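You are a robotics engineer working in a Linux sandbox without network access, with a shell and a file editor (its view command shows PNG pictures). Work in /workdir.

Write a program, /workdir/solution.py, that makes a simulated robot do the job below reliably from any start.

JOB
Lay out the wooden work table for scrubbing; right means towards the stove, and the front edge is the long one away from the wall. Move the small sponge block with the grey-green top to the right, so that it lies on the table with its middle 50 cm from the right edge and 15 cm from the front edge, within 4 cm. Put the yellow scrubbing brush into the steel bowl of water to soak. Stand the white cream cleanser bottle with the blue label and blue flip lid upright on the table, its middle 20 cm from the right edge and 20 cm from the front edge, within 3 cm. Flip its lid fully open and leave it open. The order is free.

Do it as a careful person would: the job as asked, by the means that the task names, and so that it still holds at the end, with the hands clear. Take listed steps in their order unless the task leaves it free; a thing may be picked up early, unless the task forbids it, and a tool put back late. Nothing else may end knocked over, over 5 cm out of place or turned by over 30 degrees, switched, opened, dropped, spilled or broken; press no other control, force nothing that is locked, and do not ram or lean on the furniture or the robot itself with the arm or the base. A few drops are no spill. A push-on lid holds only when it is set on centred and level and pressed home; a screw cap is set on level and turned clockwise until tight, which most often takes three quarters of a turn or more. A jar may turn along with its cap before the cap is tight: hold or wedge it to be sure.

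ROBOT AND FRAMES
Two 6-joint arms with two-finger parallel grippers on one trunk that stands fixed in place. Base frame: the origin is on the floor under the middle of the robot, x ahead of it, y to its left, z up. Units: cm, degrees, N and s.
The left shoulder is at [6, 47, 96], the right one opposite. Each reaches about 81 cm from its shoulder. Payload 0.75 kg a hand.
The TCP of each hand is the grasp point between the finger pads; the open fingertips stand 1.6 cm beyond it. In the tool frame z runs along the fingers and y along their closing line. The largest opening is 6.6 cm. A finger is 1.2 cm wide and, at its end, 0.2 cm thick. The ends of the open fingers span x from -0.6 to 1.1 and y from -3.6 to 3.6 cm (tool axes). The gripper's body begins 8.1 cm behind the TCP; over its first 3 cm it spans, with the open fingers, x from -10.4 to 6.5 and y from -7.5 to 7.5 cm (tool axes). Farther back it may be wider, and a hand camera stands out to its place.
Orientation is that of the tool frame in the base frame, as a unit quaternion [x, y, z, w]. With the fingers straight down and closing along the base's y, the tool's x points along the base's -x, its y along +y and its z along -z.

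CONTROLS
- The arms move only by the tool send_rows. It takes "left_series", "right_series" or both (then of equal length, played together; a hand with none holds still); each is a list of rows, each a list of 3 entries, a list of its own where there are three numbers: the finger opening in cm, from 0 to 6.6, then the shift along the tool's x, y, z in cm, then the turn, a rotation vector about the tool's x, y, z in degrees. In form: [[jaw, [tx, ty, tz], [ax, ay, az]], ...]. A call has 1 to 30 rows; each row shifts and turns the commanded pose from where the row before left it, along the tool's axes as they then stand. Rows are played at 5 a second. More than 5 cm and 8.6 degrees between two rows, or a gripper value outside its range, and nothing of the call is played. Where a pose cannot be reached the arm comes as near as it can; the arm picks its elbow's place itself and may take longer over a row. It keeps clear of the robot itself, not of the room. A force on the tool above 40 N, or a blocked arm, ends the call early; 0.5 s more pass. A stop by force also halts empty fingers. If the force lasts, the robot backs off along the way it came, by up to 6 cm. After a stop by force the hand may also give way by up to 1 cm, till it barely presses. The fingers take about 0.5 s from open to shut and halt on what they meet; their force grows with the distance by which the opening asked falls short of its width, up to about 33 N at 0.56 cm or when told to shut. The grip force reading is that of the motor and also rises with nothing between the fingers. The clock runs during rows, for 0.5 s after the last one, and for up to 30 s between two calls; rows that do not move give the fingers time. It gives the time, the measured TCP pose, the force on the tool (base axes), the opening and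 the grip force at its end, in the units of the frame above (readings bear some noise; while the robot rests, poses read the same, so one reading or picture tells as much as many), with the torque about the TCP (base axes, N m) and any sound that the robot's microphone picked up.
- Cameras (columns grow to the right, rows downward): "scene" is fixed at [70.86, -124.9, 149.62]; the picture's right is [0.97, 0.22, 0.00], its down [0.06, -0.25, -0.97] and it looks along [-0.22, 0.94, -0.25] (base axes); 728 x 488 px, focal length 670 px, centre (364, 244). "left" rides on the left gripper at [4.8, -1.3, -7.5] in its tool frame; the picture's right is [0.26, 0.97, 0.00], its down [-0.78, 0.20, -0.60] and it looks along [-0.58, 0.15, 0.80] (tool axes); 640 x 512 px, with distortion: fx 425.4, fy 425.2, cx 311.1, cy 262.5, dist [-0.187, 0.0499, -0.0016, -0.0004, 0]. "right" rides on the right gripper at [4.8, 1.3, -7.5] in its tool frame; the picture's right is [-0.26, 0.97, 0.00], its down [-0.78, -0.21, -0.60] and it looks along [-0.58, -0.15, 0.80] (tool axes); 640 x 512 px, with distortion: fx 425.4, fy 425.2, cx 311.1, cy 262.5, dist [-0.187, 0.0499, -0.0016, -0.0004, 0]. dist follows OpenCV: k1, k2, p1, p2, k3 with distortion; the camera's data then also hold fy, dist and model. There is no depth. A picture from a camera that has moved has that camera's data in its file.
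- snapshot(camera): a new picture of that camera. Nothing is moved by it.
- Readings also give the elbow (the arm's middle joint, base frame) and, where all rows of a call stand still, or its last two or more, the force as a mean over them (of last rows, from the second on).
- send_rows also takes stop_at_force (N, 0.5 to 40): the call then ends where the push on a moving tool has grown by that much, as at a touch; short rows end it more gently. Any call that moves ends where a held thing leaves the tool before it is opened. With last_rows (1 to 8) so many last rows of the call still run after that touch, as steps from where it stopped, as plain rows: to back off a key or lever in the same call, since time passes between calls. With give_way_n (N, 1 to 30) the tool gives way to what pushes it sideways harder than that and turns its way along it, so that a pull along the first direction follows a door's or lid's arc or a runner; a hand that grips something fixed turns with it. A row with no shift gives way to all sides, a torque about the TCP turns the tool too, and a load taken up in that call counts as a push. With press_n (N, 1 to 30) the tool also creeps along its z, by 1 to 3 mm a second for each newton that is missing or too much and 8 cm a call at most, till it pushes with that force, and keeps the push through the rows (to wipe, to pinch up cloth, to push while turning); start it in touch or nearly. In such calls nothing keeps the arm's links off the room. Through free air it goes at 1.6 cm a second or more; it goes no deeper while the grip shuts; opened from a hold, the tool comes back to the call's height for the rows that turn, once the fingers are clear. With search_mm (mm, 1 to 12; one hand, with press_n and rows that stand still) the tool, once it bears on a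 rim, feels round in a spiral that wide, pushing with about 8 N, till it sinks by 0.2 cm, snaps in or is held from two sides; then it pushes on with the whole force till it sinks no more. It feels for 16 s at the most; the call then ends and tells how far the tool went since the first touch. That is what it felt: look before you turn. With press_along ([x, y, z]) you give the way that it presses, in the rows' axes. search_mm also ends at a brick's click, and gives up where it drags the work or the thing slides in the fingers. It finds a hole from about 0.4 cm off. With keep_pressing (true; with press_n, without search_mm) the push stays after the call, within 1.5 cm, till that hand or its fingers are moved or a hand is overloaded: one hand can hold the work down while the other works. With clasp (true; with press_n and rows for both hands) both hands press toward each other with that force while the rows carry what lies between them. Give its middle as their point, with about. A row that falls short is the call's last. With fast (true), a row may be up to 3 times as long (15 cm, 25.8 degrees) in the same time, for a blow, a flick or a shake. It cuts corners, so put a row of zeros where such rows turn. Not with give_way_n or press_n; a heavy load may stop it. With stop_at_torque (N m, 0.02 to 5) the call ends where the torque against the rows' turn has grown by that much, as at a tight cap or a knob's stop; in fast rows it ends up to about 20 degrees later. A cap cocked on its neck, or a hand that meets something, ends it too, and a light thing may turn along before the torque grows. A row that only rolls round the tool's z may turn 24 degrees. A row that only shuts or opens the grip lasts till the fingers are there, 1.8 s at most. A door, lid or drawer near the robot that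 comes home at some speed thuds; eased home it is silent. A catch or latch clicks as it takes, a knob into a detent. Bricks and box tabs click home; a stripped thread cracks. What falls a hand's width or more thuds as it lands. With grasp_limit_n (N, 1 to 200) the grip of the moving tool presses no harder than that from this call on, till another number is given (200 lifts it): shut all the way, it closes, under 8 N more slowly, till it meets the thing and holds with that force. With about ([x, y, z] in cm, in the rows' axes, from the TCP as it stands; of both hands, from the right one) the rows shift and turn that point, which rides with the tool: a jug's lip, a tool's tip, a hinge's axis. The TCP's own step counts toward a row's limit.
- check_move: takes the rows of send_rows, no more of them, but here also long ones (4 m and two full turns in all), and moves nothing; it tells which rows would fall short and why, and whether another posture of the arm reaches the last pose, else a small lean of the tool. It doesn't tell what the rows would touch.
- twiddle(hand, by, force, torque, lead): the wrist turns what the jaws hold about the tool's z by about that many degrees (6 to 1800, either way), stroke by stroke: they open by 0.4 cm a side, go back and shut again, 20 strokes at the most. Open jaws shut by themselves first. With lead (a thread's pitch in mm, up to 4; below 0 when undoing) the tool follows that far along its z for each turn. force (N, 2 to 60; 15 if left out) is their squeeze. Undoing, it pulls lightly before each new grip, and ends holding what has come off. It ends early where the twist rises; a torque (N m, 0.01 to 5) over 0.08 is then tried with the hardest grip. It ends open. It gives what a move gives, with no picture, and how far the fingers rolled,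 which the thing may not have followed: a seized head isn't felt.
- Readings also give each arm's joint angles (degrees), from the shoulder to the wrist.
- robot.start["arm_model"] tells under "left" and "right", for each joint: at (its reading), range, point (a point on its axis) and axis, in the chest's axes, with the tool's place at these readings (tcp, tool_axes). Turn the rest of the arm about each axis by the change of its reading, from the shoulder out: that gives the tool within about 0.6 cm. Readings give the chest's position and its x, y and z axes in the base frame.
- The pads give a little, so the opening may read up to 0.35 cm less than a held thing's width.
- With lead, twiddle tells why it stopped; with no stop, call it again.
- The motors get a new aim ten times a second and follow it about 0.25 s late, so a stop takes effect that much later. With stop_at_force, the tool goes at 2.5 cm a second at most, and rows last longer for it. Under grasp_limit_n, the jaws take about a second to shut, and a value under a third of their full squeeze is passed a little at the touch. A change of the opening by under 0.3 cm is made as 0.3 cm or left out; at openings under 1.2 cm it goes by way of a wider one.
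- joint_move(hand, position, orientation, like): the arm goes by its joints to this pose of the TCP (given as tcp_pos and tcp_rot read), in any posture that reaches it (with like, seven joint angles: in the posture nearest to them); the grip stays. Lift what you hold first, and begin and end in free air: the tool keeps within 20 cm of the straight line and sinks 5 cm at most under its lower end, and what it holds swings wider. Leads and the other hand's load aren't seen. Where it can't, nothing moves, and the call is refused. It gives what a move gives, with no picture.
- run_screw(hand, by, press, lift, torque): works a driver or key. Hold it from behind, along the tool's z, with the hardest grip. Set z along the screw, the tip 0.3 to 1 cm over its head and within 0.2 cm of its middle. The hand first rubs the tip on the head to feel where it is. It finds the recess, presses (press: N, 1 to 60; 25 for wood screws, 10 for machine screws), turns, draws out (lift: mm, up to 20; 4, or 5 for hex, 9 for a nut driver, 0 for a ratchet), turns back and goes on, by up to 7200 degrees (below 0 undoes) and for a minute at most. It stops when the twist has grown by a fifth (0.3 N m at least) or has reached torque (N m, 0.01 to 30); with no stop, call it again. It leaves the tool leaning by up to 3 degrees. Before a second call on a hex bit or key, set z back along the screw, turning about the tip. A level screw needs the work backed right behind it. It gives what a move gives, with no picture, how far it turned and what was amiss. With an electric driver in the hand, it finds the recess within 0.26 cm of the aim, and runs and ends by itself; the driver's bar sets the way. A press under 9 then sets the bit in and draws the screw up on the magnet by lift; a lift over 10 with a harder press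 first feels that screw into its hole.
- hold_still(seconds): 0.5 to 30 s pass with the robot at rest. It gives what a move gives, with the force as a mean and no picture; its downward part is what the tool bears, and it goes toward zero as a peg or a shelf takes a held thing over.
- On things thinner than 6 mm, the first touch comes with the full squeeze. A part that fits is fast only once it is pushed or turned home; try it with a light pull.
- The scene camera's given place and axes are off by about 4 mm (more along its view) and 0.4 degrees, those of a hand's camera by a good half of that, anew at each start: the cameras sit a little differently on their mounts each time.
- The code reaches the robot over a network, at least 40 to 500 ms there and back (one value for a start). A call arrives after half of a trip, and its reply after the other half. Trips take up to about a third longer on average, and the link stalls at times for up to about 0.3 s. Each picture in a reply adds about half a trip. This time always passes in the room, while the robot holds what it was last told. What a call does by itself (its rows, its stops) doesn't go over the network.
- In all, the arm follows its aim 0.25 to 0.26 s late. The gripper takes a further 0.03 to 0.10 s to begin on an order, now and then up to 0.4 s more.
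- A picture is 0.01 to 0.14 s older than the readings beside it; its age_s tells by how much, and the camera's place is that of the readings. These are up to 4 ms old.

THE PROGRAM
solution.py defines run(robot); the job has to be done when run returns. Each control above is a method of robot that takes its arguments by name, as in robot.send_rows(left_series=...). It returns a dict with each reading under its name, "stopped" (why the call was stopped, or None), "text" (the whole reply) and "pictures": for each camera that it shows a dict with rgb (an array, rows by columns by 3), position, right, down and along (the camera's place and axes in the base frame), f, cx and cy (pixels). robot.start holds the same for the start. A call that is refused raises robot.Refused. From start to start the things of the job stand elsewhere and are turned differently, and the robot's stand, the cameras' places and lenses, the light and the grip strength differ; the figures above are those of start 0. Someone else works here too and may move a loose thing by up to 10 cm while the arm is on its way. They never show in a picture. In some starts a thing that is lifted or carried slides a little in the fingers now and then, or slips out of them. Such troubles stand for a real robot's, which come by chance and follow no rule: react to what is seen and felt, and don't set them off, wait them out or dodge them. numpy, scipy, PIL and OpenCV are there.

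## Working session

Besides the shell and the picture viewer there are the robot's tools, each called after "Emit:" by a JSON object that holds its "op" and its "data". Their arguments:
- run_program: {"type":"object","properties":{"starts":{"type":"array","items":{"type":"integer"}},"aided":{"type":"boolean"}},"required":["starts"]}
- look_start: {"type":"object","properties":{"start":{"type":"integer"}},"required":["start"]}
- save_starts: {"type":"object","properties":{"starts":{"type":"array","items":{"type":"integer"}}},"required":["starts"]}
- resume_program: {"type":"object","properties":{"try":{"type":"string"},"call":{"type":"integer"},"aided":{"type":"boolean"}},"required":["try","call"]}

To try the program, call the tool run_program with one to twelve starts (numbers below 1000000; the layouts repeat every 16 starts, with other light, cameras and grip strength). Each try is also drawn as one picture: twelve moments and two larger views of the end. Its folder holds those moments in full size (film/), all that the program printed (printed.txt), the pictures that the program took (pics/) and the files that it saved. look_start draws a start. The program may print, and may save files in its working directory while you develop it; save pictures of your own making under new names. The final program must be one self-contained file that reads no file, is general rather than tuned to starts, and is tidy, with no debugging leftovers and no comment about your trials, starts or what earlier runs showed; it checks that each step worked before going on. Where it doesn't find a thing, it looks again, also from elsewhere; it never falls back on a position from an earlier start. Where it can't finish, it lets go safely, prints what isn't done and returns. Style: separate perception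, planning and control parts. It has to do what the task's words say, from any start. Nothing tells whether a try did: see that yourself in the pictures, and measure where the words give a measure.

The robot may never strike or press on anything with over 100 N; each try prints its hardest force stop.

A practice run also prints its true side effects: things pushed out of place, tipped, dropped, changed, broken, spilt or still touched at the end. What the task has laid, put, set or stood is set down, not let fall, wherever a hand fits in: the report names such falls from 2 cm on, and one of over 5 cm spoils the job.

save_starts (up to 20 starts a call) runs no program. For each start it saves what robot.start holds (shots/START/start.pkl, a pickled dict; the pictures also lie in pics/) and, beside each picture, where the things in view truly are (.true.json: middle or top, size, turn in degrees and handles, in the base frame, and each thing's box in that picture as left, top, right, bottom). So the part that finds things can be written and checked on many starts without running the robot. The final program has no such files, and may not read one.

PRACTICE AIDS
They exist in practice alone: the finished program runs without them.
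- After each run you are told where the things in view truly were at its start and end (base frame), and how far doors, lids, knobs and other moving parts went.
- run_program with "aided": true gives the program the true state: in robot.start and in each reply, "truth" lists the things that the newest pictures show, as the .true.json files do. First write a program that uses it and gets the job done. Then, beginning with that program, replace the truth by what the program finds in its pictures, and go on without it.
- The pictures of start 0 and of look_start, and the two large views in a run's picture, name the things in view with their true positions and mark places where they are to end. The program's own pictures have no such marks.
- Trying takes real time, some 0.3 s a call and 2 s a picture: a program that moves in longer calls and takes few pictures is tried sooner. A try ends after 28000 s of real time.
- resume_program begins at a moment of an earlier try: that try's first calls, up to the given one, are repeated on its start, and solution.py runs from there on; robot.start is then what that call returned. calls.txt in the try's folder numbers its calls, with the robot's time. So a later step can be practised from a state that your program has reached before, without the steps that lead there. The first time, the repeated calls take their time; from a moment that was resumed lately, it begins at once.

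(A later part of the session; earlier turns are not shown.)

```bash
cd /workdir/dev; cat src/d_control.py; cat hooks.py ed.py build.sh mk.sh
```

```text
# ======================================================================================
# Control
# ======================================================================================


class Trouble(Exception):
    """A step went wrong; it may be worth another try."""


class Arm:
    """Moves one hand. The joints have friction, so the command is led ahead of where the tool is to go."""

    def __init__(self, robot, side):
        self.robot, self.side = robot, side
        self.opening = FULL_OPENING
        self.load = 0.0  # the weight that the hand bears, in N
        self.held_width = None  # None while the hand is empty
        self.grip_height = None  # where it took hold
        self.skew = np.eye(3)  # how the hand was last seen to be turned from its reading
        self._note(robot.start)
        self.command = self.pose
        self.astray = True  # the commanded pose is known only roughly

    @property
    def tool(self):
        """The true pose of the tool, as well as it is known; `pose` is the reading."""
        return frame(self.pose[:3, 3], self.skew @ self.pose[:3, :3])

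    def reading_for(self, tool):
        return frame(tool[:3, 3], self.skew.T @ tool[:3, :3])

    def _note(self, reply):
        self.pose = frame(reply[f"{self.side}_tcp_pos"], Rotation.from_quat(reply[f"{self.side}_tcp_rot"]).as_matrix())
        self.width, self.joints = reply[f"{self.side}_gripper_width"], reply[f"{self.side}_joint angles"]

    def _send(self, rows, **options):
        for first in range(0, len(rows), 30):
            reply = self.robot.send_rows(**{f"{self.side}_series": rows[first:first + 30]}, **options)
            self._note(reply)
            if reply["stopped"]:
                return False
        return True

    def _realign(self):
        """Make the robot's commanded pose and the one kept here the same again."""
        with suppress(self.robot.Refused):
            self._note(self.robot.joint_move(
                hand=self.side, position=self.command[:3, 3].tolist(), like=list(self.joints),
                orientation=Rotation.from_matrix(self.command[:3, :3]).as_quat().tolist()))
        self.astray = False

    def _play(self, commands, pace):
        """Send commanded poses as even rows of at most `pace` cm. Tells whether the arm went along."""
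        if self.astray:
            self._realign()
        poses = [self.command] + commands
        sizes = [max(*np.divide(separation(a, b), (pace, min(3 * pace, 7.5))), 1e-6) for a, b in zip(poses, commands)]
        along = np.cumsum([0] + sizes)
        rows = []
        for at in np.linspace(0, along[-1], int(along[-1]) + 2)[1:]:
            index = min(np.searchsorted(along, at), len(sizes))
            pose = between(poses[index - 1], poses[index], (at - along[index - 1]) / sizes[index - 1])
            step = np.linalg.inv(self.command) @ pose
            rows.append([self.opening, step[:3, 3].tolist(), rotation_vector(step[:3, :3]).tolist()])
            self.command = pose
        if not self._send(rows) or np.greater(separation(self.pose, self.command), (7, 15)).any():
            self.command, self.astray = self.pose, True
        if self.held_width is not None and self.width < 0.4 * self.held_width:
            self.held_width = None
            raise Trouble("it slipped out of the fingers")
        return not self.astray

    def _leads(self, pose):
        """How far each joint trails its command when it turns forward and when it turns back."""
        shoulder = frame(SHOULDERS[self.side])
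        burden = 0.044 * apart(pose @ frame([0, 0, -HAND]), shoulder) + 0.003 * self.load * apart(pose, shoulder)
        return (np.array([0.2, 0.25 - 0.15 * self.load, 0.4 - 0.05 * self.load, 0.3, 0.2, 0.25]),
                -np.array([0.2, burden, 0.55 + 0.08 * self.load, 0.3, 0.4, 0.25]))

    def _lead_along(self, path):
        joints = joints_for(self.side, self.pose)
        lead = np.clip(wrapped(joints_for(self.side, self.command) - joints), -5, 5)
        commands = []
        for pose in path:
            goal = joints_for(self.side, pose)
            change, (forward, backward) = wrapped(goal - joints), self._leads(pose)
            lead = np.where(change > 0, np.maximum(lead, np.minimum(lead + 8 * change, forward)),
                            np.minimum(lead, np.maximum(lead + 8 * change, backward)))
            commands.append(pose_for(self.side, goal + lead))
            joints = goal
        return commands

    def follow(self, path, pace=3.0):
        """Take the reading along a path. Friction alone can set off a force stop, so a few are passed over."""
        for _ in range(4):
            if self._play(self._lead_along(path), pace):
                return
            nearest = np.argmin([np.dot(separation(self.pose, pose), (1, 0.3)) for pose in path])
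            path = line(self.pose, path[nearest]) + path[nearest + 1:]
        raise Trouble("the arm is held up")

    def settle(self, target, tolerance):
        """Nudge the tool till its reading is on a pose."""
        for _ in range(4):
            if separation(self.pose, target)[0] > tolerance:
                self.follow([target], 1.5)

    def move(self, tool, pace=2.0, tolerance=0.5):
        """Go in a straight line to a true pose."""
        target = self.reading_for(tool)
        self.follow(line(self.pose, target), pace)
        self.settle(target, tolerance)

    def push_up(self, height):
        """Add to an upward push, bit by bit, till the reading is at a height. Tells whether it got there."""
        for _ in range(5):
            if height - self.pose[2, 3] > 0.3:
                self.follow([shifted(self.pose, min(height - self.pose[2, 3], 0.8) * UP)], 0.5)
        return height - self.pose[2, 3] < 0.6

    def back_off(self, distance):
        self.move(self.tool @ frame([0, 0, -distance]), tolerance=1.5)

    def rest(self, load=0.0):
        """Ease the command to where no joint strains against its friction under a load, so that none creeps."""
        self.load = load
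        self._play([pose_for(self.side, joints_for(self.side, self.pose) + np.mean(self._leads(self.pose), axis=0))], 1.5)

    def open(self):
        self.opening, self.held_width, self.load = FULL_OPENING, None, 0.0
        self._send([[self.opening, [0, 0, 0], [0, 0, 0]]] * 3)

    def close(self, force, widths):
        """Grip with a force, and check that what is between the fingers has a fitting width."""
        self.opening = 0.0
        self._send([[0.0, [0, 0, 0], [0, 0, 0]]] * 4, grasp_limit_n=force)
        if not widths[0] < self.width < widths[1]:
            raise Trouble("the fingers missed it")
        self.held_width, self.grip_height = self.width, self.pose[2, 3]

    def picture(self):
        return self.robot.snapshot(camera=self.side)["pictures"][self.side]




# ---------------- development hooks (not part of the final program) ----------------
import time as _time, traceback as _tb
np.set_printoptions(precision=1, suppress=True, linewidth=200)
_MAXT, _MAXN = 3, 330
_T, _N, _LOG = {}, [0], open('log.txt', 'w', buffering=1)
_NAMES = {'brush': 'scrubbing brush', 'sponge': 'white scrub sponge', 'bowl': 'steel mixing bowl', 'bottle': 'cream cleanser'}
def _p(*a): print(f'[{_N[0]}]', *a, file=_LOG)
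def _truth(name):
    t = _T.get(_NAMES[name]); lid = _T.get('cream cleanser flip lid')
    return '' if not t else f"true {t['centre']} {t.get('yaw','')} tilt {t.get('tilt','')}" + (f" lid {lid['now']}" if name == 'bottle' and lid else '')
def _rpy(T): return f"{T[:3,3]} h{heading_of(T[:,0]):.0f} t{tilt_of(T):.0f}"
class _Robot:
    def __init__(s, r):
        s.r, s.start, s.Refused = r, r.start, r.Refused; s._t(r.start)
    def _t(s, rep):
        for t in rep.get('truth', []) or []: _T[t['name']] = t
    def __getattr__(s, name):
        def call(**kw):
            if _N[0] > _MAXN: raise _Cut()
            rep = getattr(s.r, name)(**kw); _N[0] += 1; s._t(rep)
            if rep.get('stopped'): _p('STOP', rep['stopped'][:150]); print('stop', _N[0], rep['stopped'][15:75])
            for l in rep['text'].split('\n'):
                if 'sound' in l.lower() or 'heard' in l.lower(): _p('SOUND', l)
            return rep
        return call
def _overlay(view, layers, s, tag):
    im = view.rgb.copy(); old = view.skew; view.set_skew(s.skew)
    for c, parts in layers.items():
        e = view.edges(c).astype(int); im[e[:, 1], e[:, 0]] = (0, 255, 0)
    for parts in layers.values():
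        b = border(view.draw([apply(s.pose, p) for p in parts])); im[b[:, 1], b[:, 0]] = (255, 0, 0)
    view.set_skew(old); cv2.putText(im, f'{s.score:.2f}', (5, 45), 0, 0.7, (0, 255, 0), 2)
    cv2.imwrite(f'o{_N[0]:03d}_{tag}.png', im[..., ::-1])
_depth = [0]
def _name(layers): return {'yellow': 'brush', 'green': 'sponge', 'grey or yellow': 'bowl', 'blue': 'bottle'}[next(iter(layers))]
def _wrap_see(fn, layers_of):
    def f(view, *a, **k):
        _depth[0] += 1
        try: out = fn(view, *a, **k)
        finally: _depth[0] -= 1
        if _depth[0] == 0:
            s = out[0] if isinstance(out, tuple) else out; layers = layers_of(out, *a); n = _name(layers)
            if s is None: _p(fn.__name__, n, None)
            else:
                _p(fn.__name__, n, f'{s.score:.2f}', _rpy(s.pose), out[1] if isinstance(out, tuple) else '', 'skew', rotation_vector(s.skew), _truth(n)); _overlay(view, layers, s, n)
        return out
    return f
fit = _wrap_see(fit, lambda o, layers, *a: layers)
_confirm = Job.confirm
def _cf(s, arm, thing, view):
    _depth[0] += 1; before = thing.pose
    try: _confirm(s, arm, thing, view)
    finally:
        _depth[0] -= 1; old = view.skew
        if thing.pose is not before: view.set_skew(arm.skew)
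        g = Sighting(thing.pose, match(view, thing.kind.layers, thing.pose), view.skew); view.set_skew(old); n = thing.kind.name
        _p('confirm', n, f'{g.score:.2f}', _rpy(g.pose), 'skew', rotation_vector(g.skew), _truth(n)); _overlay(view, thing.kind.layers, g, n)
Job.confirm = _cf
detect = _wrap_see(detect, lambda o, kind, *a: kind.layers)
read_cap = _wrap_see(read_cap, lambda o, *a: {'blue': [COLLAR] + lid_parts(o[1])})
def _wrap(name, show):
    fn = globals()[name]
    def f(*a, **k):
        t = _time.process_time(); out = fn(*a, **k); _p(name, show(out, *a), f'({_time.process_time()-t:.1f}s)'); return out
    globals()[name] = f
def _g(T): return f"at {T[:3,3]} head {heading_of(T[:,2]):.0f} pitch {np.degrees(np.arcsin(-T[2,2])):.0f} x {T[:3,0]}"
_wrap('find_corner', lambda o, *a: None if o is None else _rpy(o))
_wrap('peeking', lambda o, side, view, tool, above, *a: f"{o[:3,3]-above[:3,3]} {separation(o,above)[1]:.0f}")
_bp = best_pick
_hs = handover_spots
def handover_spots(*a):
    global best_pick
    w, best_pick = best_pick, _bp
    try: return _hs(*a)
    finally: best_pick = w
_wrap('best_pick', lambda o, side, pose, *a: f"{side} {o[0]:.2f} " + ('' if o[1] is None else f"{_g(pose@o[1])} -> {_g(o[2]@o[1])}"))
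_wrap('brush_in', lambda o, *a: o)
_wrap('pivot_before_sweep', lambda o, *a: o)
_wrap('route', lambda o, side, a, b, room, pts: None if o is None else f"{side} to {b[:3,3]} n{len(o)} gap {room.clearance(o,pts):.1f} zmax {max(p[2,3] for p in o):.0f}")
def _wrap_arm(name):
    fn = getattr(Arm, name)
    def f(s, *a, **k):
        try: return fn(s, *a, **k)
        finally:
            T = a[0] if name == 'move' else a[0][-1] if name == 'follow' else None
            if name == 'follow' and len(a[0]) == 1: return
            _p('   ', s.side, name, s.pose[:3, 3], '' if T is None else f"err {(s.pose-T)[:3,3]}", f"q {joints_for(s.side,s.pose).round()[1:5]} w {s.width}")
    setattr(Arm, name, f)
for _n in ('move', 'close', 'open', 'rest', 'push_up', '_realign'): _wrap_arm(_n)
_init = Trouble.__init__
_TR = [0]
class _Cut(Exception): pass
def _ti(s, *a):
    _p('TROUBLE', *a); _init(s, *a); _TR[0] += 1
    if _TR[0] > _MAXT: raise _Cut()
Trouble.__init__ = _ti
def _wrap_job(name):
    fn = getattr(Job, name)
    def f(s, *a, **k):
        _p('==', name)
        out = fn(s, *a, **k)
        if out is not None: _p('==', name, out, s.bottle_miss if name == 'bottle_stands' else '')
        return out
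    setattr(Job, name, f)
for _n in ('brush_soaks', 'soak_brush', 'hand_brush_over', 'bowl_stayed', 'lid_is_open', 'bottle_stands', 'stand_bottle', 'carry_bottle', 'flip_lid', 'sponge_lies', 'move_sponge', 'recover'): _wrap_job(_n)
_run = run
def run(robot):
    t = _time.process_time()
    try: _run(_Robot(robot))
    except _Cut: print('CUT OFF at call', _N[0])
    _p('cpu', _time.process_time() - t)
def sub(f, a, b, n=1):
    s=open(f).read(); assert s.count(a)>=1, (f,a[:60]); assert n!=1 or s.count(a)==1, (f, a[:60], s.count(a)); open(f,'w').write(s.replace(a,b))
def cut(f, start, end, new):
    s=open(f).read(); assert s.count(start)==1,(start,s.count(start)); i=s.index(start); j=s.index(end,i) if end else len(s); open(f,'w').write(s[:i]+new+s[j:])
A,B,C,D,E=['/workdir/dev/src/'+x for x in ('a_geometry.py','b_perception.py','c_planning.py','d_control.py','e_job.py')]
#!/bin/sh
cd /workdir/dev && cat src/[a-z]_*.py > sol.py
#!/bin/sh
cd /workdir/dev && ./build.sh && cat sol.py hooks.py > ../solution.py
```

```bash
cd /workdir/dev; cat src/e_job.py; cat t11.py rl.py t1.py mont.py; ls ../runs ../runs/018*
```

```text
# ======================================================================================
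# The job
# ======================================================================================

# Goals in the frame of the table's front right corner: from the front edge, from the right edge.
SPONGE_GOAL, BOTTLE_GOAL = frame([15, 50, 0]), frame([20, 20, 0])
OVERVIEW = frame([6.2, 3.8, 43.7], facing(36, 41, 169))  # in that frame: shows the corner and the bottle's goal
GRAIN_HEADING = 87.9  # of the table top's grain, in that frame
FLIP_SPOT = np.array([44.0, -3.0, TABLE_HEIGHT])  # where both hands reach the bottle with ease
BOTTLE_WEIGHT = 6.0
SOAKING_HEIGHT, OVER_RIM = 3.3, 10.0  # where the brush rests in the bowl, and how far above that it clears the rim
SURE, LIKELY, POSSIBLE = 0.7, 0.5, 0.25  # scores of sightings
ATTEMPTS = 5

HOME = {"left": frame([30, 47, 116], facing(0, 90)), "right": frame([30, -47, 116], facing(0, 90))}
VIEWPOINTS = {"left": [frame([44, 30, 130], facing(-25, 35, -165)), frame([36, 46, 126], facing(0, 50, -165)),
                       frame([30, 18, 130], facing(-55, 38, -165))],
              "right": [frame([38, -22, 130], facing(38, 35, 165)), frame([28, -20, 128], facing(60, 42, 165)),
                        frame([34, -45, 127], facing(47, 33, -160))]}


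@dataclass(eq=False)
class Thing:
    kind: Kind
    side: str  # the hand that looks for it first
    pose: np.ndarray = None  # where it was last seen or put; None while it is in a hand
    sure: bool = False  # whether it can be taken to be there still
    done: bool = False  # whether a look has shown it as the job wants it

    @property
    def place(self):
        return self.pose[:3, 3]


class Job:
    def __init__(self, robot):
        self.left, self.right = Arm(robot, "left"), Arm(robot, "right")
        self.arms = {"left": self.left, "right": self.right}
        self.brush, self.bottle = Thing(BRUSH, "right"), Thing(BOTTLE, "right")
        self.bowl, self.sponge = Thing(BOWL, "left"), Thing(SPONGE, "left")
        self.things = (self.brush, self.bottle, self.bowl, self.sponge)
        self.troubles = (Trouble, robot.Refused)
        self.grain = View(robot.start["pictures"]["scene"]).grain()
        self.heading = heading_of(self.grain) - GRAIN_HEADING
        self.tints = {}
        self.corner = None
        self.lid_open = False
        self.bottle_miss = None  # from its goal to where it stands, if that has just been measured

    # ---- looking ---------------------------------------------------------------------

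    def look(self, arm, close=False):
        """A view from a hand. Close to a thing, the hand's skew is taken over from the view before."""
        view = View(arm.picture(), self.tints.get(arm.side), arm.pose, arm.width)
        if close:
            view.set_skew(arm.skew)
            view.doubt = 1.0
        else:
            view.align_with_grain(self.grain, turn(z=joints_for(arm.side, arm.pose)[0])[:, 1])
            arm.skew, self.tints[arm.side] = view.skew, view.tint
        return view

    def search(self, needed, others=()):
        """Look from one viewpoint after another for things that aren't known."""
        for own_hand, index, arm in itertools.product((True, False), range(3), self.arms.values()):
            wanted = [thing for thing in dict.fromkeys((needed, *others))
                      if not thing.sure and not thing.done and (thing.side == arm.side) == own_hand]
            if wanted and arm.held_width is None:
                self.travel(arm, VIEWPOINTS[arm.side][index])
                view = self.look(arm)
                for thing in wanted:
                    sighting = detect(view, thing.kind)
                    if sighting and sighting.score > SURE:
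                        thing.pose, thing.sure = sighting.pose, True
        if not needed.sure:
            raise Trouble(f"the {needed.kind.name} is not in sight")

    def confirm(self, arm, thing, view):
        """Measure a thing anew, near where it is thought to be."""
        across = turn(z=heading_of(view.axes[0]))[:, 0]
        sighting = max((fit(view, thing.kind.layers, shifted(thing.pose, aside * across), NEAR) for aside in (0, -3, 3)),
                       key=lambda sighting: sighting.score - apart(sighting.pose, thing.pose) / 40)
        if sighting.score < LIKELY or apart(sighting.pose, thing.pose) > 5:
            raise Trouble(f"the {thing.kind.name} is not where it was")
        thing.pose, arm.skew = sighting.pose, sighting.skew

    def refine(self, arm, thing):
        """From close by only part of a thing shows: a fair match bears out its pose, and a good one corrects it."""
        sighting = fit(self.look(arm, close=True), thing.kind.layers, thing.pose, CLOSE, 1.5)
        if sighting.score < POSSIBLE or apart(sighting.pose, thing.pose) > 2.5:
            raise Trouble(f"the {thing.kind.name} has moved")
        if sighting.score > SURE:
            thing.pose, arm.skew = sighting.pose, sighting.skew

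    def table_corner(self):
        """The table's front right corner: found, then measured from the pose that the bottle is checked from."""
        arm = self.right
        for x, y in ((38, -26), (44, -36), (36, -16)):
            if self.corner is None:
                self.travel(arm, frame([x, y, 119], facing(-95, 90)))
                rough = find_corner(self.look(arm), self.heading)
                if rough is not None:
                    self.travel(arm, rough @ OVERVIEW)
                    fine = find_corner(self.look(arm), self.heading)
                    self.corner = fine if fine is not None and apart(fine, rough) < 4 else None
        if self.corner is None:
            raise Trouble("the table's corner is not in sight")
        return self.corner

    # ---- moving ----------------------------------------------------------------------

    def room(self, without=None):
        return Room([apply(thing.pose, thing.kind.solid) for thing in self.things
                     if thing.pose is not None and thing is not without])

    def travel(self, arm, goal, cargo=np.zeros((0, 3))):
        """Swing a hand, with the points of what it carries, to a pose."""
        path = route(arm.side, arm.pose, goal, self.room(), np.r_[HAND_POINTS, cargo], straight=len(cargo) > 0)
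        if path is None:
            raise Trouble("there is no clear way")
        arm.follow(path, 2.0 if len(cargo) else 4.0)
        arm.settle(goal, 1.2)

    def park(self, arm):
        if separation(arm.pose, HOME[arm.side])[0] > 3:
            self.travel(arm, HOME[arm.side])

    def close_in(self, arm, thing, grip, lookout, gap):
        """Bring the open fingers to a gap short of their grip, measuring the thing anew at each stage."""
        self.park(self.right if arm is self.left else self.left)
        thing.pose = on_table(*thing.place[:2], heading_of(thing.pose[:, 0]))
        self.travel(arm, thing.pose @ grip @ lookout)
        self.confirm(arm, thing, self.look(arm))
        arm.move(thing.pose @ grip @ frame([0, 0, -gap]), 2.0, 0.5)
        self.refine(arm, thing)
        arm.move(thing.pose @ grip @ frame([0, 0, -gap]), 1.0, 0.4)

    def lift(self, arm, thing, force, widths):
        thing.pose, thing.sure = None, False
        arm.close(force, widths)
        arm.move(shifted(arm.tool, 2.8 * UP), 1.0, 0.6)

    def carry(self, arm, thing, grip, tool):
        self.travel(arm, arm.reading_for(tool), apply(np.linalg.inv(grip), thing.kind.solid))

    def set_down(self, arm, thing, grip, goal, rise=2.8):
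        """Come down on a goal from above, till the arm bears on it a little, and let go."""
        self.carry(arm, thing, grip, shifted(goal @ grip, rise * UP))
        arm.move(shifted(goal @ grip, 2.0 * UP), 1.2, 0.7)
        arm.move(shifted(goal @ grip, -0.4 * UP), 0.7, 1.5)
        arm.rest()
        arm.open()
        thing.pose, thing.sure = goal, True
        arm.back_off(7)

    def recover(self):
        """Let go of all on the table and draw the hands back. Nothing is taken to be where it was."""
        for thing in self.things:
            thing.sure = False
        for arm in self.arms.values():
            with suppress(*self.troubles):
                if arm.held_width is not None:
                    arm.follow(line(arm.pose, shifted(arm.pose, (arm.grip_height - 0.4 - arm.pose[2, 3]) * UP)), 0.6)
            with suppress(*self.troubles):
                if arm.opening < FULL_OPENING:
                    arm.open()
                if arm.pose[2, 3] < TABLE_HEIGHT + 24:
                    arm.back_off(9)

    # ---- the brush -------------------------------------------------------------------

    def brush_soaks(self):
        self.search(self.bowl, (self.sponge,))
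        self.travel(self.left, over_bowl(self.bowl.pose))
        view = self.look(self.left)
        self.confirm(self.left, self.bowl, view)
        return brush_in(view, self.bowl.pose)

    def soak_brush(self):
        arm, brush, bowl = self.left, self.brush, self.bowl
        self.search(brush, self.things)
        if apart(brush.pose, bowl.pose) < 9:
            raise Trouble("the brush is at the bowl, but doesn't show inside it")
        room = self.room(brush)
        grips = grips_on(BRUSH, np.eye(4), [(-1, 0, 7), (-3.6, 0, 6.9), (1.6, 0, 7)], (90, 75, 60, 50, 42), (0, -12, 12, -24, 24))
        goals = [(1.0, frame(bowl.place + SOAKING_HEIGHT * UP, turn(z=heading))) for heading in range(0, 360, 12)]
        options = placings("left", grips, goals, OVER_RIM, room)
        spots = handover_spots(self.table_corner(), np.eye(4), options, room)
        if best_pick("left", brush.pose, options, room)[0] < 0.55 * best_of(spots)[0]:
            self.hand_brush_over(grips, spots, room)
        _, grip, goal = best_pick("left", brush.pose, options, room)
        if grip is None:
            raise Trouble("the left hand can't take the brush to the bowl")
        origin = self.take_brush(arm, grip)
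        if self.bowl_stayed(grip, shifted(goal @ grip, OVER_RIM * UP)):
            self.set_down(arm, brush, grip, goal, OVER_RIM)
            brush.sure = False
        else:
            self.set_down(arm, brush, grip, origin)
            raise Trouble("the bowl is not where it was")

    def take_brush(self, arm, grip):
        self.close_in(arm, self.brush, grip, LOOKOUT, 4.5)
        origin = self.brush.pose
        arm.move(origin @ grip, 1.0, 0.5)
        self.lift(arm, self.brush, 25, (1.5, 4.2))
        return origin

    def hand_brush_over(self, grips, spots, room):
        """The right hand puts the brush where the left one can take it well."""
        _, grip, spot = best_pick("right", self.brush.pose, placings("right", grips, spots, 2.8, room), room)
        if grip is not None:
            self.take_brush(self.right, grip)
            self.set_down(self.right, self.brush, grip, spot)

    def bowl_stayed(self, grip, above):
        """Carry the brush near to a pose above the bowl, and look past it at the rim."""
        def look_past():
            view = self.look(arm, close=True)
            view.hide([apply(arm.tool, cargo)], "yellow")
            return view

        arm, cargo = self.left, apply(np.linalg.inv(grip), BRUSH.solid)
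        self.carry(arm, self.brush, grip, peeking(
            "left", look_past(), arm.tool, above, self.bowl.pose, self.room(), np.r_[HAND_POINTS, cargo]))
        view = look_past()
        view.doubt = 2.0
        sighting = fit(view, BOWL.layers, self.bowl.pose, NEAR)
        return sighting.score > POSSIBLE and apart(sighting.pose, self.bowl.pose) < 2.5

    # ---- the bottle ------------------------------------------------------------------

    def bottle_stands(self):
        """Its distance from the table's edges is measured within one picture, where the arm's errors cancel."""
        self.bottle_miss = None
        self.search(self.bottle)
        if not self.lid_open or apart(self.bottle.pose, self.table_corner() @ BOTTLE_GOAL) > 7:
            return False
        self.travel(self.right, self.corner @ OVERVIEW)
        view = self.look(self.right)
        self.confirm(self.right, self.bottle, view)
        view.set_skew(self.right.skew)
        corner = find_corner(view, self.heading)
        if corner is None or apart(corner, self.corner) > 3:
            corner = self.corner
        self.bottle_miss = self.bottle.place - (corner @ BOTTLE_GOAL)[:3, 3]
        return np.linalg.norm(self.bottle_miss[:2]) < 2.1

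    def stand_bottle(self):
        arm, bottle, lookout = self.right, self.bottle, frame([10, 0, -13])
        self.search(bottle, self.things)
        goal, room = (self.table_corner() @ BOTTLE_GOAL)[:3, 3], self.room(bottle)
        grips = [frame([0, 0, 12.5], facing(heading + off, 10, 180)) for heading in (90, -90) for off in (0, -5, 5, -10, 10)]
        _, grip, _ = best_of((room.ease("right", [bottle.pose @ grip, bottle.pose @ grip @ lookout]), grip, goal) for grip in grips)
        if grip is None:
            raise Trouble("the right hand can't get at the bottle")
        self.close_in(arm, bottle, grip, lookout, 6.5)
        arm.move(bottle.pose @ grip, 1.0, 0.4)
        self.grip_bottle()
        if self.bottle_miss is not None:
            goal = arm.pose[:3, 3] - self.bottle_miss
        if not self.lid_open:
            self.carry_bottle(FLIP_SPOT, 3.0)
            self.flip_lid()
        self.carry_bottle(goal, 0.8)
        arm.open()
        arm.back_off(9)

    def grip_bottle(self):
        self.right.close(33, (4.0, 5.2))
        self.right.rest()

    def carry_bottle(self, place, tolerance):
        """Take the held bottle, just clear of the table, to a place, and stand it there."""
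        arm, bottle = self.right, self.bottle
        for _ in range(2):
            if apart(arm.pose, frame(place)) < tolerance:
                return
            before = heading_of(arm.pose[:, 2])
            pivot = pivot_before_sweep("right", arm.pose, place)
            if pivot:
                arm.follow([swivel(arm.pose[:3, 3], angle) @ arm.pose for angle in np.linspace(0, pivot, 12)], 1.0)
            up = lifted("right", arm.pose, arm.grip_height + 2.8 - arm.pose[2, 3])
            arm.rest(BOTTLE_WEIGHT)
            arm.follow(line(arm.pose, up), 0.7)
            arm.settle(up, 0.6)
            risen = arm.pose[2, 3] - arm.grip_height + 0.4
            path = [lifted("right", pose, risen) for pose in sweep("right", lifted("right", arm.pose, -risen), place)[0]]
            arm.follow(path, 1.2)
            arm.settle(path[-1], 0.5)
            arm.follow(line(arm.pose, lifted("right", arm.pose, arm.grip_height - 0.4 - arm.pose[2, 3])), 0.5)
            arm.rest()
            bottle.pose = on_table(*arm.pose[:2, 3], heading_of(bottle.pose[:, 0]) + heading_of(arm.pose[:, 2]) - before)

    def flip_lid(self):
        """With the bottle held, one finger of the left hand rises under the tab and wipes the lid over."""
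        def at(across, height, back=0.0):
            return flip_pose(self.bottle.pose, heading, across, height, back)

        def stroke(points, lean=0.0):
            poses = [arm.reading_for(at(across + lean * (index > 0), height)) for index, (across, height) in enumerate(points)]
            arm.follow([pose for a, b in zip(poses, poses[1:]) for pose in line(a, b)], 0.5)
            return poses[-1][2, 3]

        arm, upright = self.left, self.right.pose
        opposite = heading_of(self.right.tool[:3, 2]) - 180
        heading = np.clip(-85, opposite - 18, opposite + 18)
        self.travel(arm, at(*FLIP_RISE[0], 9))
        arm.skew = np.eye(3)
        for lean in (0.0, 0.3, 0.6, 0.0):
            if self.lid_is_open():
                break
            arm.move(at(*FLIP_RISE[0], 4.5), 1.5, 0.4)
            self.lid_is_open()
            arm.move(at(*FLIP_RISE[0]), 1.0, 0.3)
            if arm.push_up(stroke(FLIP_RISE, lean)):
                stroke(FLIP_WIPE)
                arm.move(at(4.0, 27.5), 1.0, 1.0)
            arm.back_off(9)
            arm.move(at(*FLIP_RISE[0], 9), 2.0, 1.0)
            self.right.open()  # lets the bottle right itself
            self.right.settle(upright, 0.3)
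            self.grip_bottle()
        else:
            self.lid_is_open()
        self.park(arm)
        if not self.lid_open:
            raise Trouble("the lid doesn't come open")

    def lid_is_open(self):
        """Measure the held bottle's cap and its lid from the left hand."""
        view = self.look(self.left, close=True)
        view.doubt = 2.5
        sighting, angle = read_cap(view, self.bottle.pose)
        if sighting.score < 0.7:
            raise Trouble("the cap is not in sight")
        pads = self.right.tool[:3, 1] * np.sign(self.right.tool[:3, 1] @ sighting.pose[:3, 0])
        cap = frame(apply(sighting.pose, [0, 0, 20]), turn(z=heading_of(pads)))
        self.bottle.kind, self.bottle.pose, self.left.skew = bottle_kind(angle), shifted(cap, -20 * UP), sighting.skew
        self.lid_open = angle >= 140
        return self.lid_open

    # ---- the sponge ------------------------------------------------------------------

    def sponge_lies(self):
        self.search(self.sponge)
        goal = self.table_corner() @ SPONGE_GOAL
        if apart(self.sponge.pose, goal) > 6:
            return False
        self.travel(self.left, frame(goal[:3, 3] + 2.2 * UP, facing(-45, 75)) @ LOOKOUT)
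        self.confirm(self.left, self.sponge, self.look(self.left))
        return apart(self.sponge.pose, goal) < 2.2

    def move_sponge(self):
        arm, sponge = self.left, self.sponge
        self.search(sponge, self.things)
        room, place = self.room(sponge), (self.table_corner() @ SPONGE_GOAL)[:2, 3]
        grips = grips_on(SPONGE, np.eye(4), [(0, 0, 2.2)], (90, 75, 62), (0,))
        goals = [(1 - abs(angle) / 900, on_table(*place, heading_of(sponge.pose[:, 0]) + angle)) for angle in range(-180, 180, 15)]
        _, grip, goal = best_pick("left", sponge.pose, placings("left", grips, goals, 2.8, room), room)
        if grip is None:
            raise Trouble("the left hand can't take the sponge")
        self.close_in(arm, sponge, grip, LOOKOUT, 4.0)
        for pose in sidling("left", sponge.pose @ grip, room):
            arm.move(pose, 0.8, 0.5)
        self.lift(arm, sponge, 6, (3.0, 6.2))
        self.set_down(arm, sponge, grip, goal)

    # ---- all of it -------------------------------------------------------------------

    def achieve(self, thing, is_done, act):
        """Act, and act again after any trouble, till a look shows that a step is done."""
        thing.done = False
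        for attempts_left in range(ATTEMPTS, -1, -1):
            try:
                thing.done = is_done()
                if thing.done or not attempts_left:
                    return
                act()
            except self.troubles as trouble:
                print(f"{thing.kind.name}: {trouble}")
                self.recover()

    def work(self):
        """Do the steps, then go over them once more. Gives what is left undone."""
        steps = {"the brush is not in the bowl": (self.brush, self.brush_soaks, self.soak_brush),
                 "the bottle does not stand open in its place": (self.bottle, self.bottle_stands, self.stand_bottle),
                 "the sponge is not in its place": (self.sponge, self.sponge_lies, self.move_sponge)}
        for step in 2 * list(steps.values()):
            self.achieve(*step)
        for arm in self.arms.values():
            with suppress(*self.troubles):
                self.park(arm)
        return [words for words, (thing, _, _) in steps.items() if not thing.done]


def run(robot):
    undone = Job(robot).work()
    print("Not done: " + "; ".join(undone) if undone else "The table is laid out.")


from rl import *
rng=np.random.default_rng(0)
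for run in ('../runs/011_start0','../runs/015_start0','../runs/015_start3'):
    for call,l in list(entries(run,'read_cap')):
        m=re.search(r'true \[(.*?)\] (\S+) tilt (\S+) lid (\S+)',l); c=eval(m[1]); yaw=float(m[2])+90
        if call in (180,184,198): continue
        v=mkview(pic_of(run,call),np.array([0.26,-0.42,4.85]),align=False); v.doubt=2.5; out=''; t=time.time()
        for k in range(3):
            g=on_table(c[0]+rng.normal(-0.8,0.8),c[1]+rng.normal(0,0.8),yaw+rng.normal(0,4)+180*(k==2))
            s,a=read_cap(v,g); out+=f'| {s.score:.2f} {a:3d} h{heading_of(s.pose[:,0]):4.0f} {apply(s.pose,[0,0,20])}'
        print(call,m[4],out,f'{(time.time()-t)/3:.1f}s')
from t1 import *
import re
def pic_of(run, call):
    snaps=[int(l.split()[0]) for l in open(f'{run}/calls.txt') if 'snapshot' in l]
    pics=[f for f in sorted(glob.glob(f'{run}/pics/*.png')) if not f.split('/')[-1].startswith('000')]
    return pics[snaps.index(call)]
def entries(run, key):
    for l in open(f'{run}/log.txt'):
        if key in l: yield int(l[1:l.index(']')]), l
from sol import *
import glob,json,time,sys
from util import loadpic,montage
np.set_printoptions(precision=1, suppress=True, linewidth=200)
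def tr(run): return {t['name']:t for t in json.load(open(f'{run}/truth.json'))}
def mkview(f,tint=None,jaw=6.6,align=True):
    p=loadpic(f); cam=f.split('_')[-1][:-4]
    if cam=='scene': return View(p,tint)
    sg=1 if cam=='right' else -1
    Rt=np.array([[-0.256*sg,0.967,0],[-0.776,-0.205*sg,-0.596],[-0.577,-0.152*sg,0.802]])
    R=np.array([p['right'],p['down'],p['along']]).T@Rt; T=frame(np.array(p['position'])-R@[4.78,1.22*sg,-7.55],R)
    v=View(p,tint,T,jaw); v.tool=T
    w=T[:3,3]-20*T[:3,2]-[6,-47*sg,96]; a=np.radians(heading_of(w))
    if align: v.align_with_grain(np.array([0,1.,0]),np.array([-np.sin(a),np.cos(a),0]))
    return v
def outline(im,v,layers,pose,col=(255,0,0)):
    for parts in layers.values():
        b=border(v.draw([apply(pose,p) for p in parts])); im[b[:,1],b[:,0]]=col
NAMES={'brush':'scrubbing brush','sponge':'white scrub sponge','bowl':'steel mixing bowl','bottle':'cream cleanser'}
if __name__=='__main__':
  for cam,i in [(a.split(':')[0],int(a.split(':')[1])) for a in sys.argv[1:]]:
    print(cam,i); t0=time.time()
    for s in (0,1,2,3,5,6,9,10,11,12,14,15):
        run=f'../runs/004_start{s}'; T=tr(run)
        v=mkview(sorted(glob.glob(f'{run}/pics/*_{cam}.png'))[i]); out=f'{s:2d} '
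        for k in (BRUSH,BOTTLE,BOWL,SPONGE):
            t=T[NAMES[k.name]]; d=detect(v,k)
            if d is None or d.score<0.15: out+=f'| {k.name[:3]} -{" "*20}'; continue
            yaw={'sponge':85,'bottle':0}.get(k.name,t.get('yaw')); m=360 if k is BRUSH else 180
            e=d.pose[:2,3]-t['centre'][:2]; dy=(heading_of(d.pose[:,0])-yaw+m/2)%m-m/2
            out+=f'| {k.name[:3]} {d.score:.2f} {e[0]:5.1f} {e[1]:5.1f} {0 if k is BOWL else dy:4.0f}'
        print(out)
    print('time',(time.time()-t0)/12)
import sys,glob
from util import *
# usage: mont.py run cols scale name...
run=sorted(glob.glob(f'/workdir/runs/{sys.argv[1]}*'),key=len)[0]; cols=int(sys.argv[2]); sc=float(sys.argv[3])
ims=[]
for n in sys.argv[4:]:
    for f in sorted(glob.glob(f'{run}/pics/{n}*.png')) or sorted(glob.glob(f'{run}/{n}*.png')):
        im=np.array(Image.open(f).convert('RGB')); cv2.putText(im,f.split('/')[-1][:-4],(5,20),0,0.7,(0,255,0),2); ims.append(im)
montage(ims,cols,'/workdir/pics/a.png',sc)
../runs:
002_start0
003_start0
004_start0
004_start1
004_start10
004_start11
004_start12
004_start14
004_start15
004_start2
004_start3
004_start5
004_start6
004_start9
005_start0
006_start0
007_start0
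007_start13
008_start0
009_start0
010_start0
011_start0
012_start0
013_start0
014_start0
015_start0
015_start3
016_start0
017_start1
017_start12
017_start14
017_start3
017_start5
017_start6
018_start0
018_start1
018_start10
018_start11
018_start13
018_start15
018_start19
018_start2
018_start4
018_start7
018_start8
018_start9

../runs/018_start0:
calls.txt
film
film.png
log.txt
o003_bowl.png
o003_sponge.png
o005_bowl.png
o008_bottle.png
o008_brush.png
o015_brush.png
o018_brush.png
o028_bowl.png
o036_bowl.png
o039_bottle.png
o043_bottle.png
o056_bottle.png
o060_bottle.png
o075_bottle.png
o087_bottle.png
o090_sponge.png
o092_sponge.png
o107_sponge.png
o109_bowl.png
o111_bottle.png
o113_sponge.png
pics
printed.txt
solution.py

../runs/018_start1:
calls.txt
film
film.png
log.txt
o003_bowl.png
o003_sponge.png
o005_bowl.png
o008_bottle.png
o008_brush.png
o015_brush.png
o017_brush.png
o030_brush.png
o033_brush.png
o042_bowl.png
o051_bowl.png
o051_sponge.png
o053_bowl.png
o055_bottle.png
o057_brush.png
o060_brush.png
o063_brush.png
o073_bowl.png
o081_bowl.png
o084_bottle.png
o088_bottle.png
o103_bottle.png
o106_bottle.png
o123_bottle.png
o127_bottle.png
o143_bottle.png
o154_bottle.png
o157_sponge.png
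o159_sponge.png
o174_sponge.png
o176_bowl.png
o178_bottle.png
o180_sponge.png
pics
printed.txt
solution.py

../runs/018_start10:
calls.txt
film
film.png
log.txt
o003_bowl.png
o003_sponge.png
o005_bowl.png
o008_bottle.png
o008_brush.png
o015_brush.png
o017_brush.png
o020_bowl.png
o020_sponge.png
o022_bowl.png
o024_bottle.png
o024_brush.png
o027_brush.png
o029_brush.png
o043_brush.png
o047_brush.png
o059_bowl.png
o070_bowl.png
o073_bottle.png
o077_bottle.png
o092_bottle.png
o096_bottle.png
o110_bottle.png
o121_bottle.png
o124_sponge.png
o126_sponge.png
o142_sponge.png
o144_bowl.png
o146_bottle.png
o148_sponge.png
pics
printed.txt
solution.py

../runs/018_start11:
calls.txt
film
film.png
log.txt
o003_bowl.png
o003_sponge.png
o005_bowl.png
o008_bottle.png
o010_brush.png
o017_brush.png
o020_brush.png
o031_bowl.png
o039_bowl.png
o042_bottle.png
o046_bottle.png
o059_bottle.png
o063_bottle.png
o077_bottle.png
o088_bottle.png
o091_sponge.png
o093_sponge.png
o108_sponge.png
o110_bowl.png
o112_bottle.png
o114_sponge.png
pics
printed.txt
solution.py

../runs/018_start13:
calls.txt
film
film.png
log.txt
o003_bowl.png
o003_sponge.png
o005_bowl.png
o008_bottle.png
o008_brush.png
o015_brush.png
o018_brush.png
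o032_brush.png
o035_brush.png
o045_bowl.png
o056_bowl.png
o059_bottle.png
o063_bottle.png
o076_bottle.png
o079_bottle.png
o095_bottle.png
o107_bottle.png
o110_sponge.png
o112_sponge.png
o130_sponge.png
o132_bowl.png
o134_bottle.png
o136_sponge.png
pics
printed.txt
solution.py

../runs/018_start15:
calls.txt
film
film.png
log.txt
o003_bowl.png
o003_sponge.png
o005_bowl.png
o008_bottle.png
o008_brush.png
o015_brush.png
o018_brush.png
o035_brush.png
o037_brush.png
o048_bowl.png
o059_bowl.png
o062_bottle.png
o065_bottle.png
o082_bottle.png
o086_bottle.png
o102_bottle.png
o115_bottle.png
o118_sponge.png
o120_sponge.png
o135_sponge.png
o137_bowl.png
o139_bottle.png
o141_sponge.png
pics
printed.txt
solution.py

../runs/018_start19:
calls.txt
film
film.png
log.txt
o003_bowl.png
o003_sponge.png
o005_bowl.png
o008_bottle.png
o008_brush.png
o015_brush.png
o018_brush.png
o038_brush.png
o042_brush.png
o055_bowl.png
o065_bowl.png
o068_bottle.png
o072_bottle.png
o085_bottle.png
o089_bottle.png
o105_bottle.png
o116_bottle.png
o119_sponge.png
o123_sponge.png
o141_sponge.png
o143_bowl.png
o145_bottle.png
o147_sponge.png
pics
printed.txt
solution.py

../runs/018_start2:
calls.txt
film
film.png
log.txt
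o003_bowl.png
o003_sponge.png
o005_bowl.png
o008_bottle.png
o008_brush.png
o016_brush.png
o018_brush.png
o028_bowl.png
o037_bowl.png
o040_bottle.png
o044_bottle.png
o057_bottle.png
o059_bottle.png
o073_bottle.png
o084_bottle.png
o087_sponge.png
o089_sponge.png
o104_sponge.png
o106_bowl.png
o108_bottle.png
o110_sponge.png
pics
printed.txt
solution.py

../runs/018_start4:
calls.txt
film
film.png
log.txt
o003_bowl.png
o003_sponge.png
o005_bowl.png
o008_bottle.png
o008_brush.png
o015_brush.png
o018_brush.png
o033_brush.png
o036_brush.png
o045_bowl.png
o054_bowl.png
o057_bottle.png
o060_bottle.png
o074_bottle.png
o077_bottle.png
o092_bottle.png
o103_bottle.png
o106_sponge.png
o108_sponge.png
o123_sponge.png
o125_bowl.png
o127_bottle.png
o129_sponge.png
pics
printed.txt
solution.py

../runs/018_start7:
calls.txt
film
film.png
log.txt
o003_bowl.png
o003_sponge.png
o005_bowl.png
o008_bottle.png
o008_brush.png
o015_brush.png
o017_brush.png
o032_brush.png
o035_brush.png
o045_bowl.png
o055_bowl.png
o058_bottle.png
o062_bottle.png
o075_bottle.png
o081_bottle.png
o083_bowl.png
o083_sponge.png
o086_bottle.png
o090_bottle.png
o098_bottle.png
o102_bottle.png
o116_bottle.png
o126_bottle.png
o129_bottle.png
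o133_bottle.png
o148_bottle.png
o151_bottle.png
o154_bottle.png
o170_bottle.png
o173_sponge.png
o177_sponge.png
o192_sponge.png
o194_bowl.png
o196_bottle.png
o198_sponge.png
pics
printed.txt
solution.py

../runs/018_start8:
calls.txt
film
film.png
log.txt
o003_bowl.png
o003_sponge.png
o005_bowl.png
o008_bottle.png
o008_brush.png
o015_brush.png
o018_brush.png
o021_bowl.png
o021_sponge.png
o023_bowl.png
o025_bottle.png
o025_brush.png
o028_brush.png
o031_brush.png
o045_brush.png
o048_brush.png
o059_bowl.png
o067_bowl.png
o070_bottle.png
o074_bottle.png
o088_bottle.png
o092_bottle.png
o107_bottle.png
o117_bottle.png
o120_sponge.png
o122_sponge.png
o139_sponge.png
o141_bowl.png
o143_bottle.png
o145_sponge.png
pics
printed.txt
solution.py

../runs/018_start9:
calls.txt
film
film.png
log.txt
o003_bowl.png
o003_sponge.png
o005_bowl.png
o008_bottle.png
o008_brush.png
o015_brush.png
o017_brush.png
o030_brush.png
o033_brush.png
o047_bowl.png
o055_bowl.png
o058_bottle.png
o062_bottle.png
o075_bottle.png
o081_bottle.png
o083_bowl.png
o083_sponge.png
o086_bottle.png
o088_bottle.png
o097_bottle.png
o100_bottle.png
o115_bottle.png
o126_bottle.png
o129_sponge.png
o131_sponge.png
o147_sponge.png
o149_bowl.png
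o151_bottle.png
o153_sponge.png
pics
printed.txt
solution.py
```

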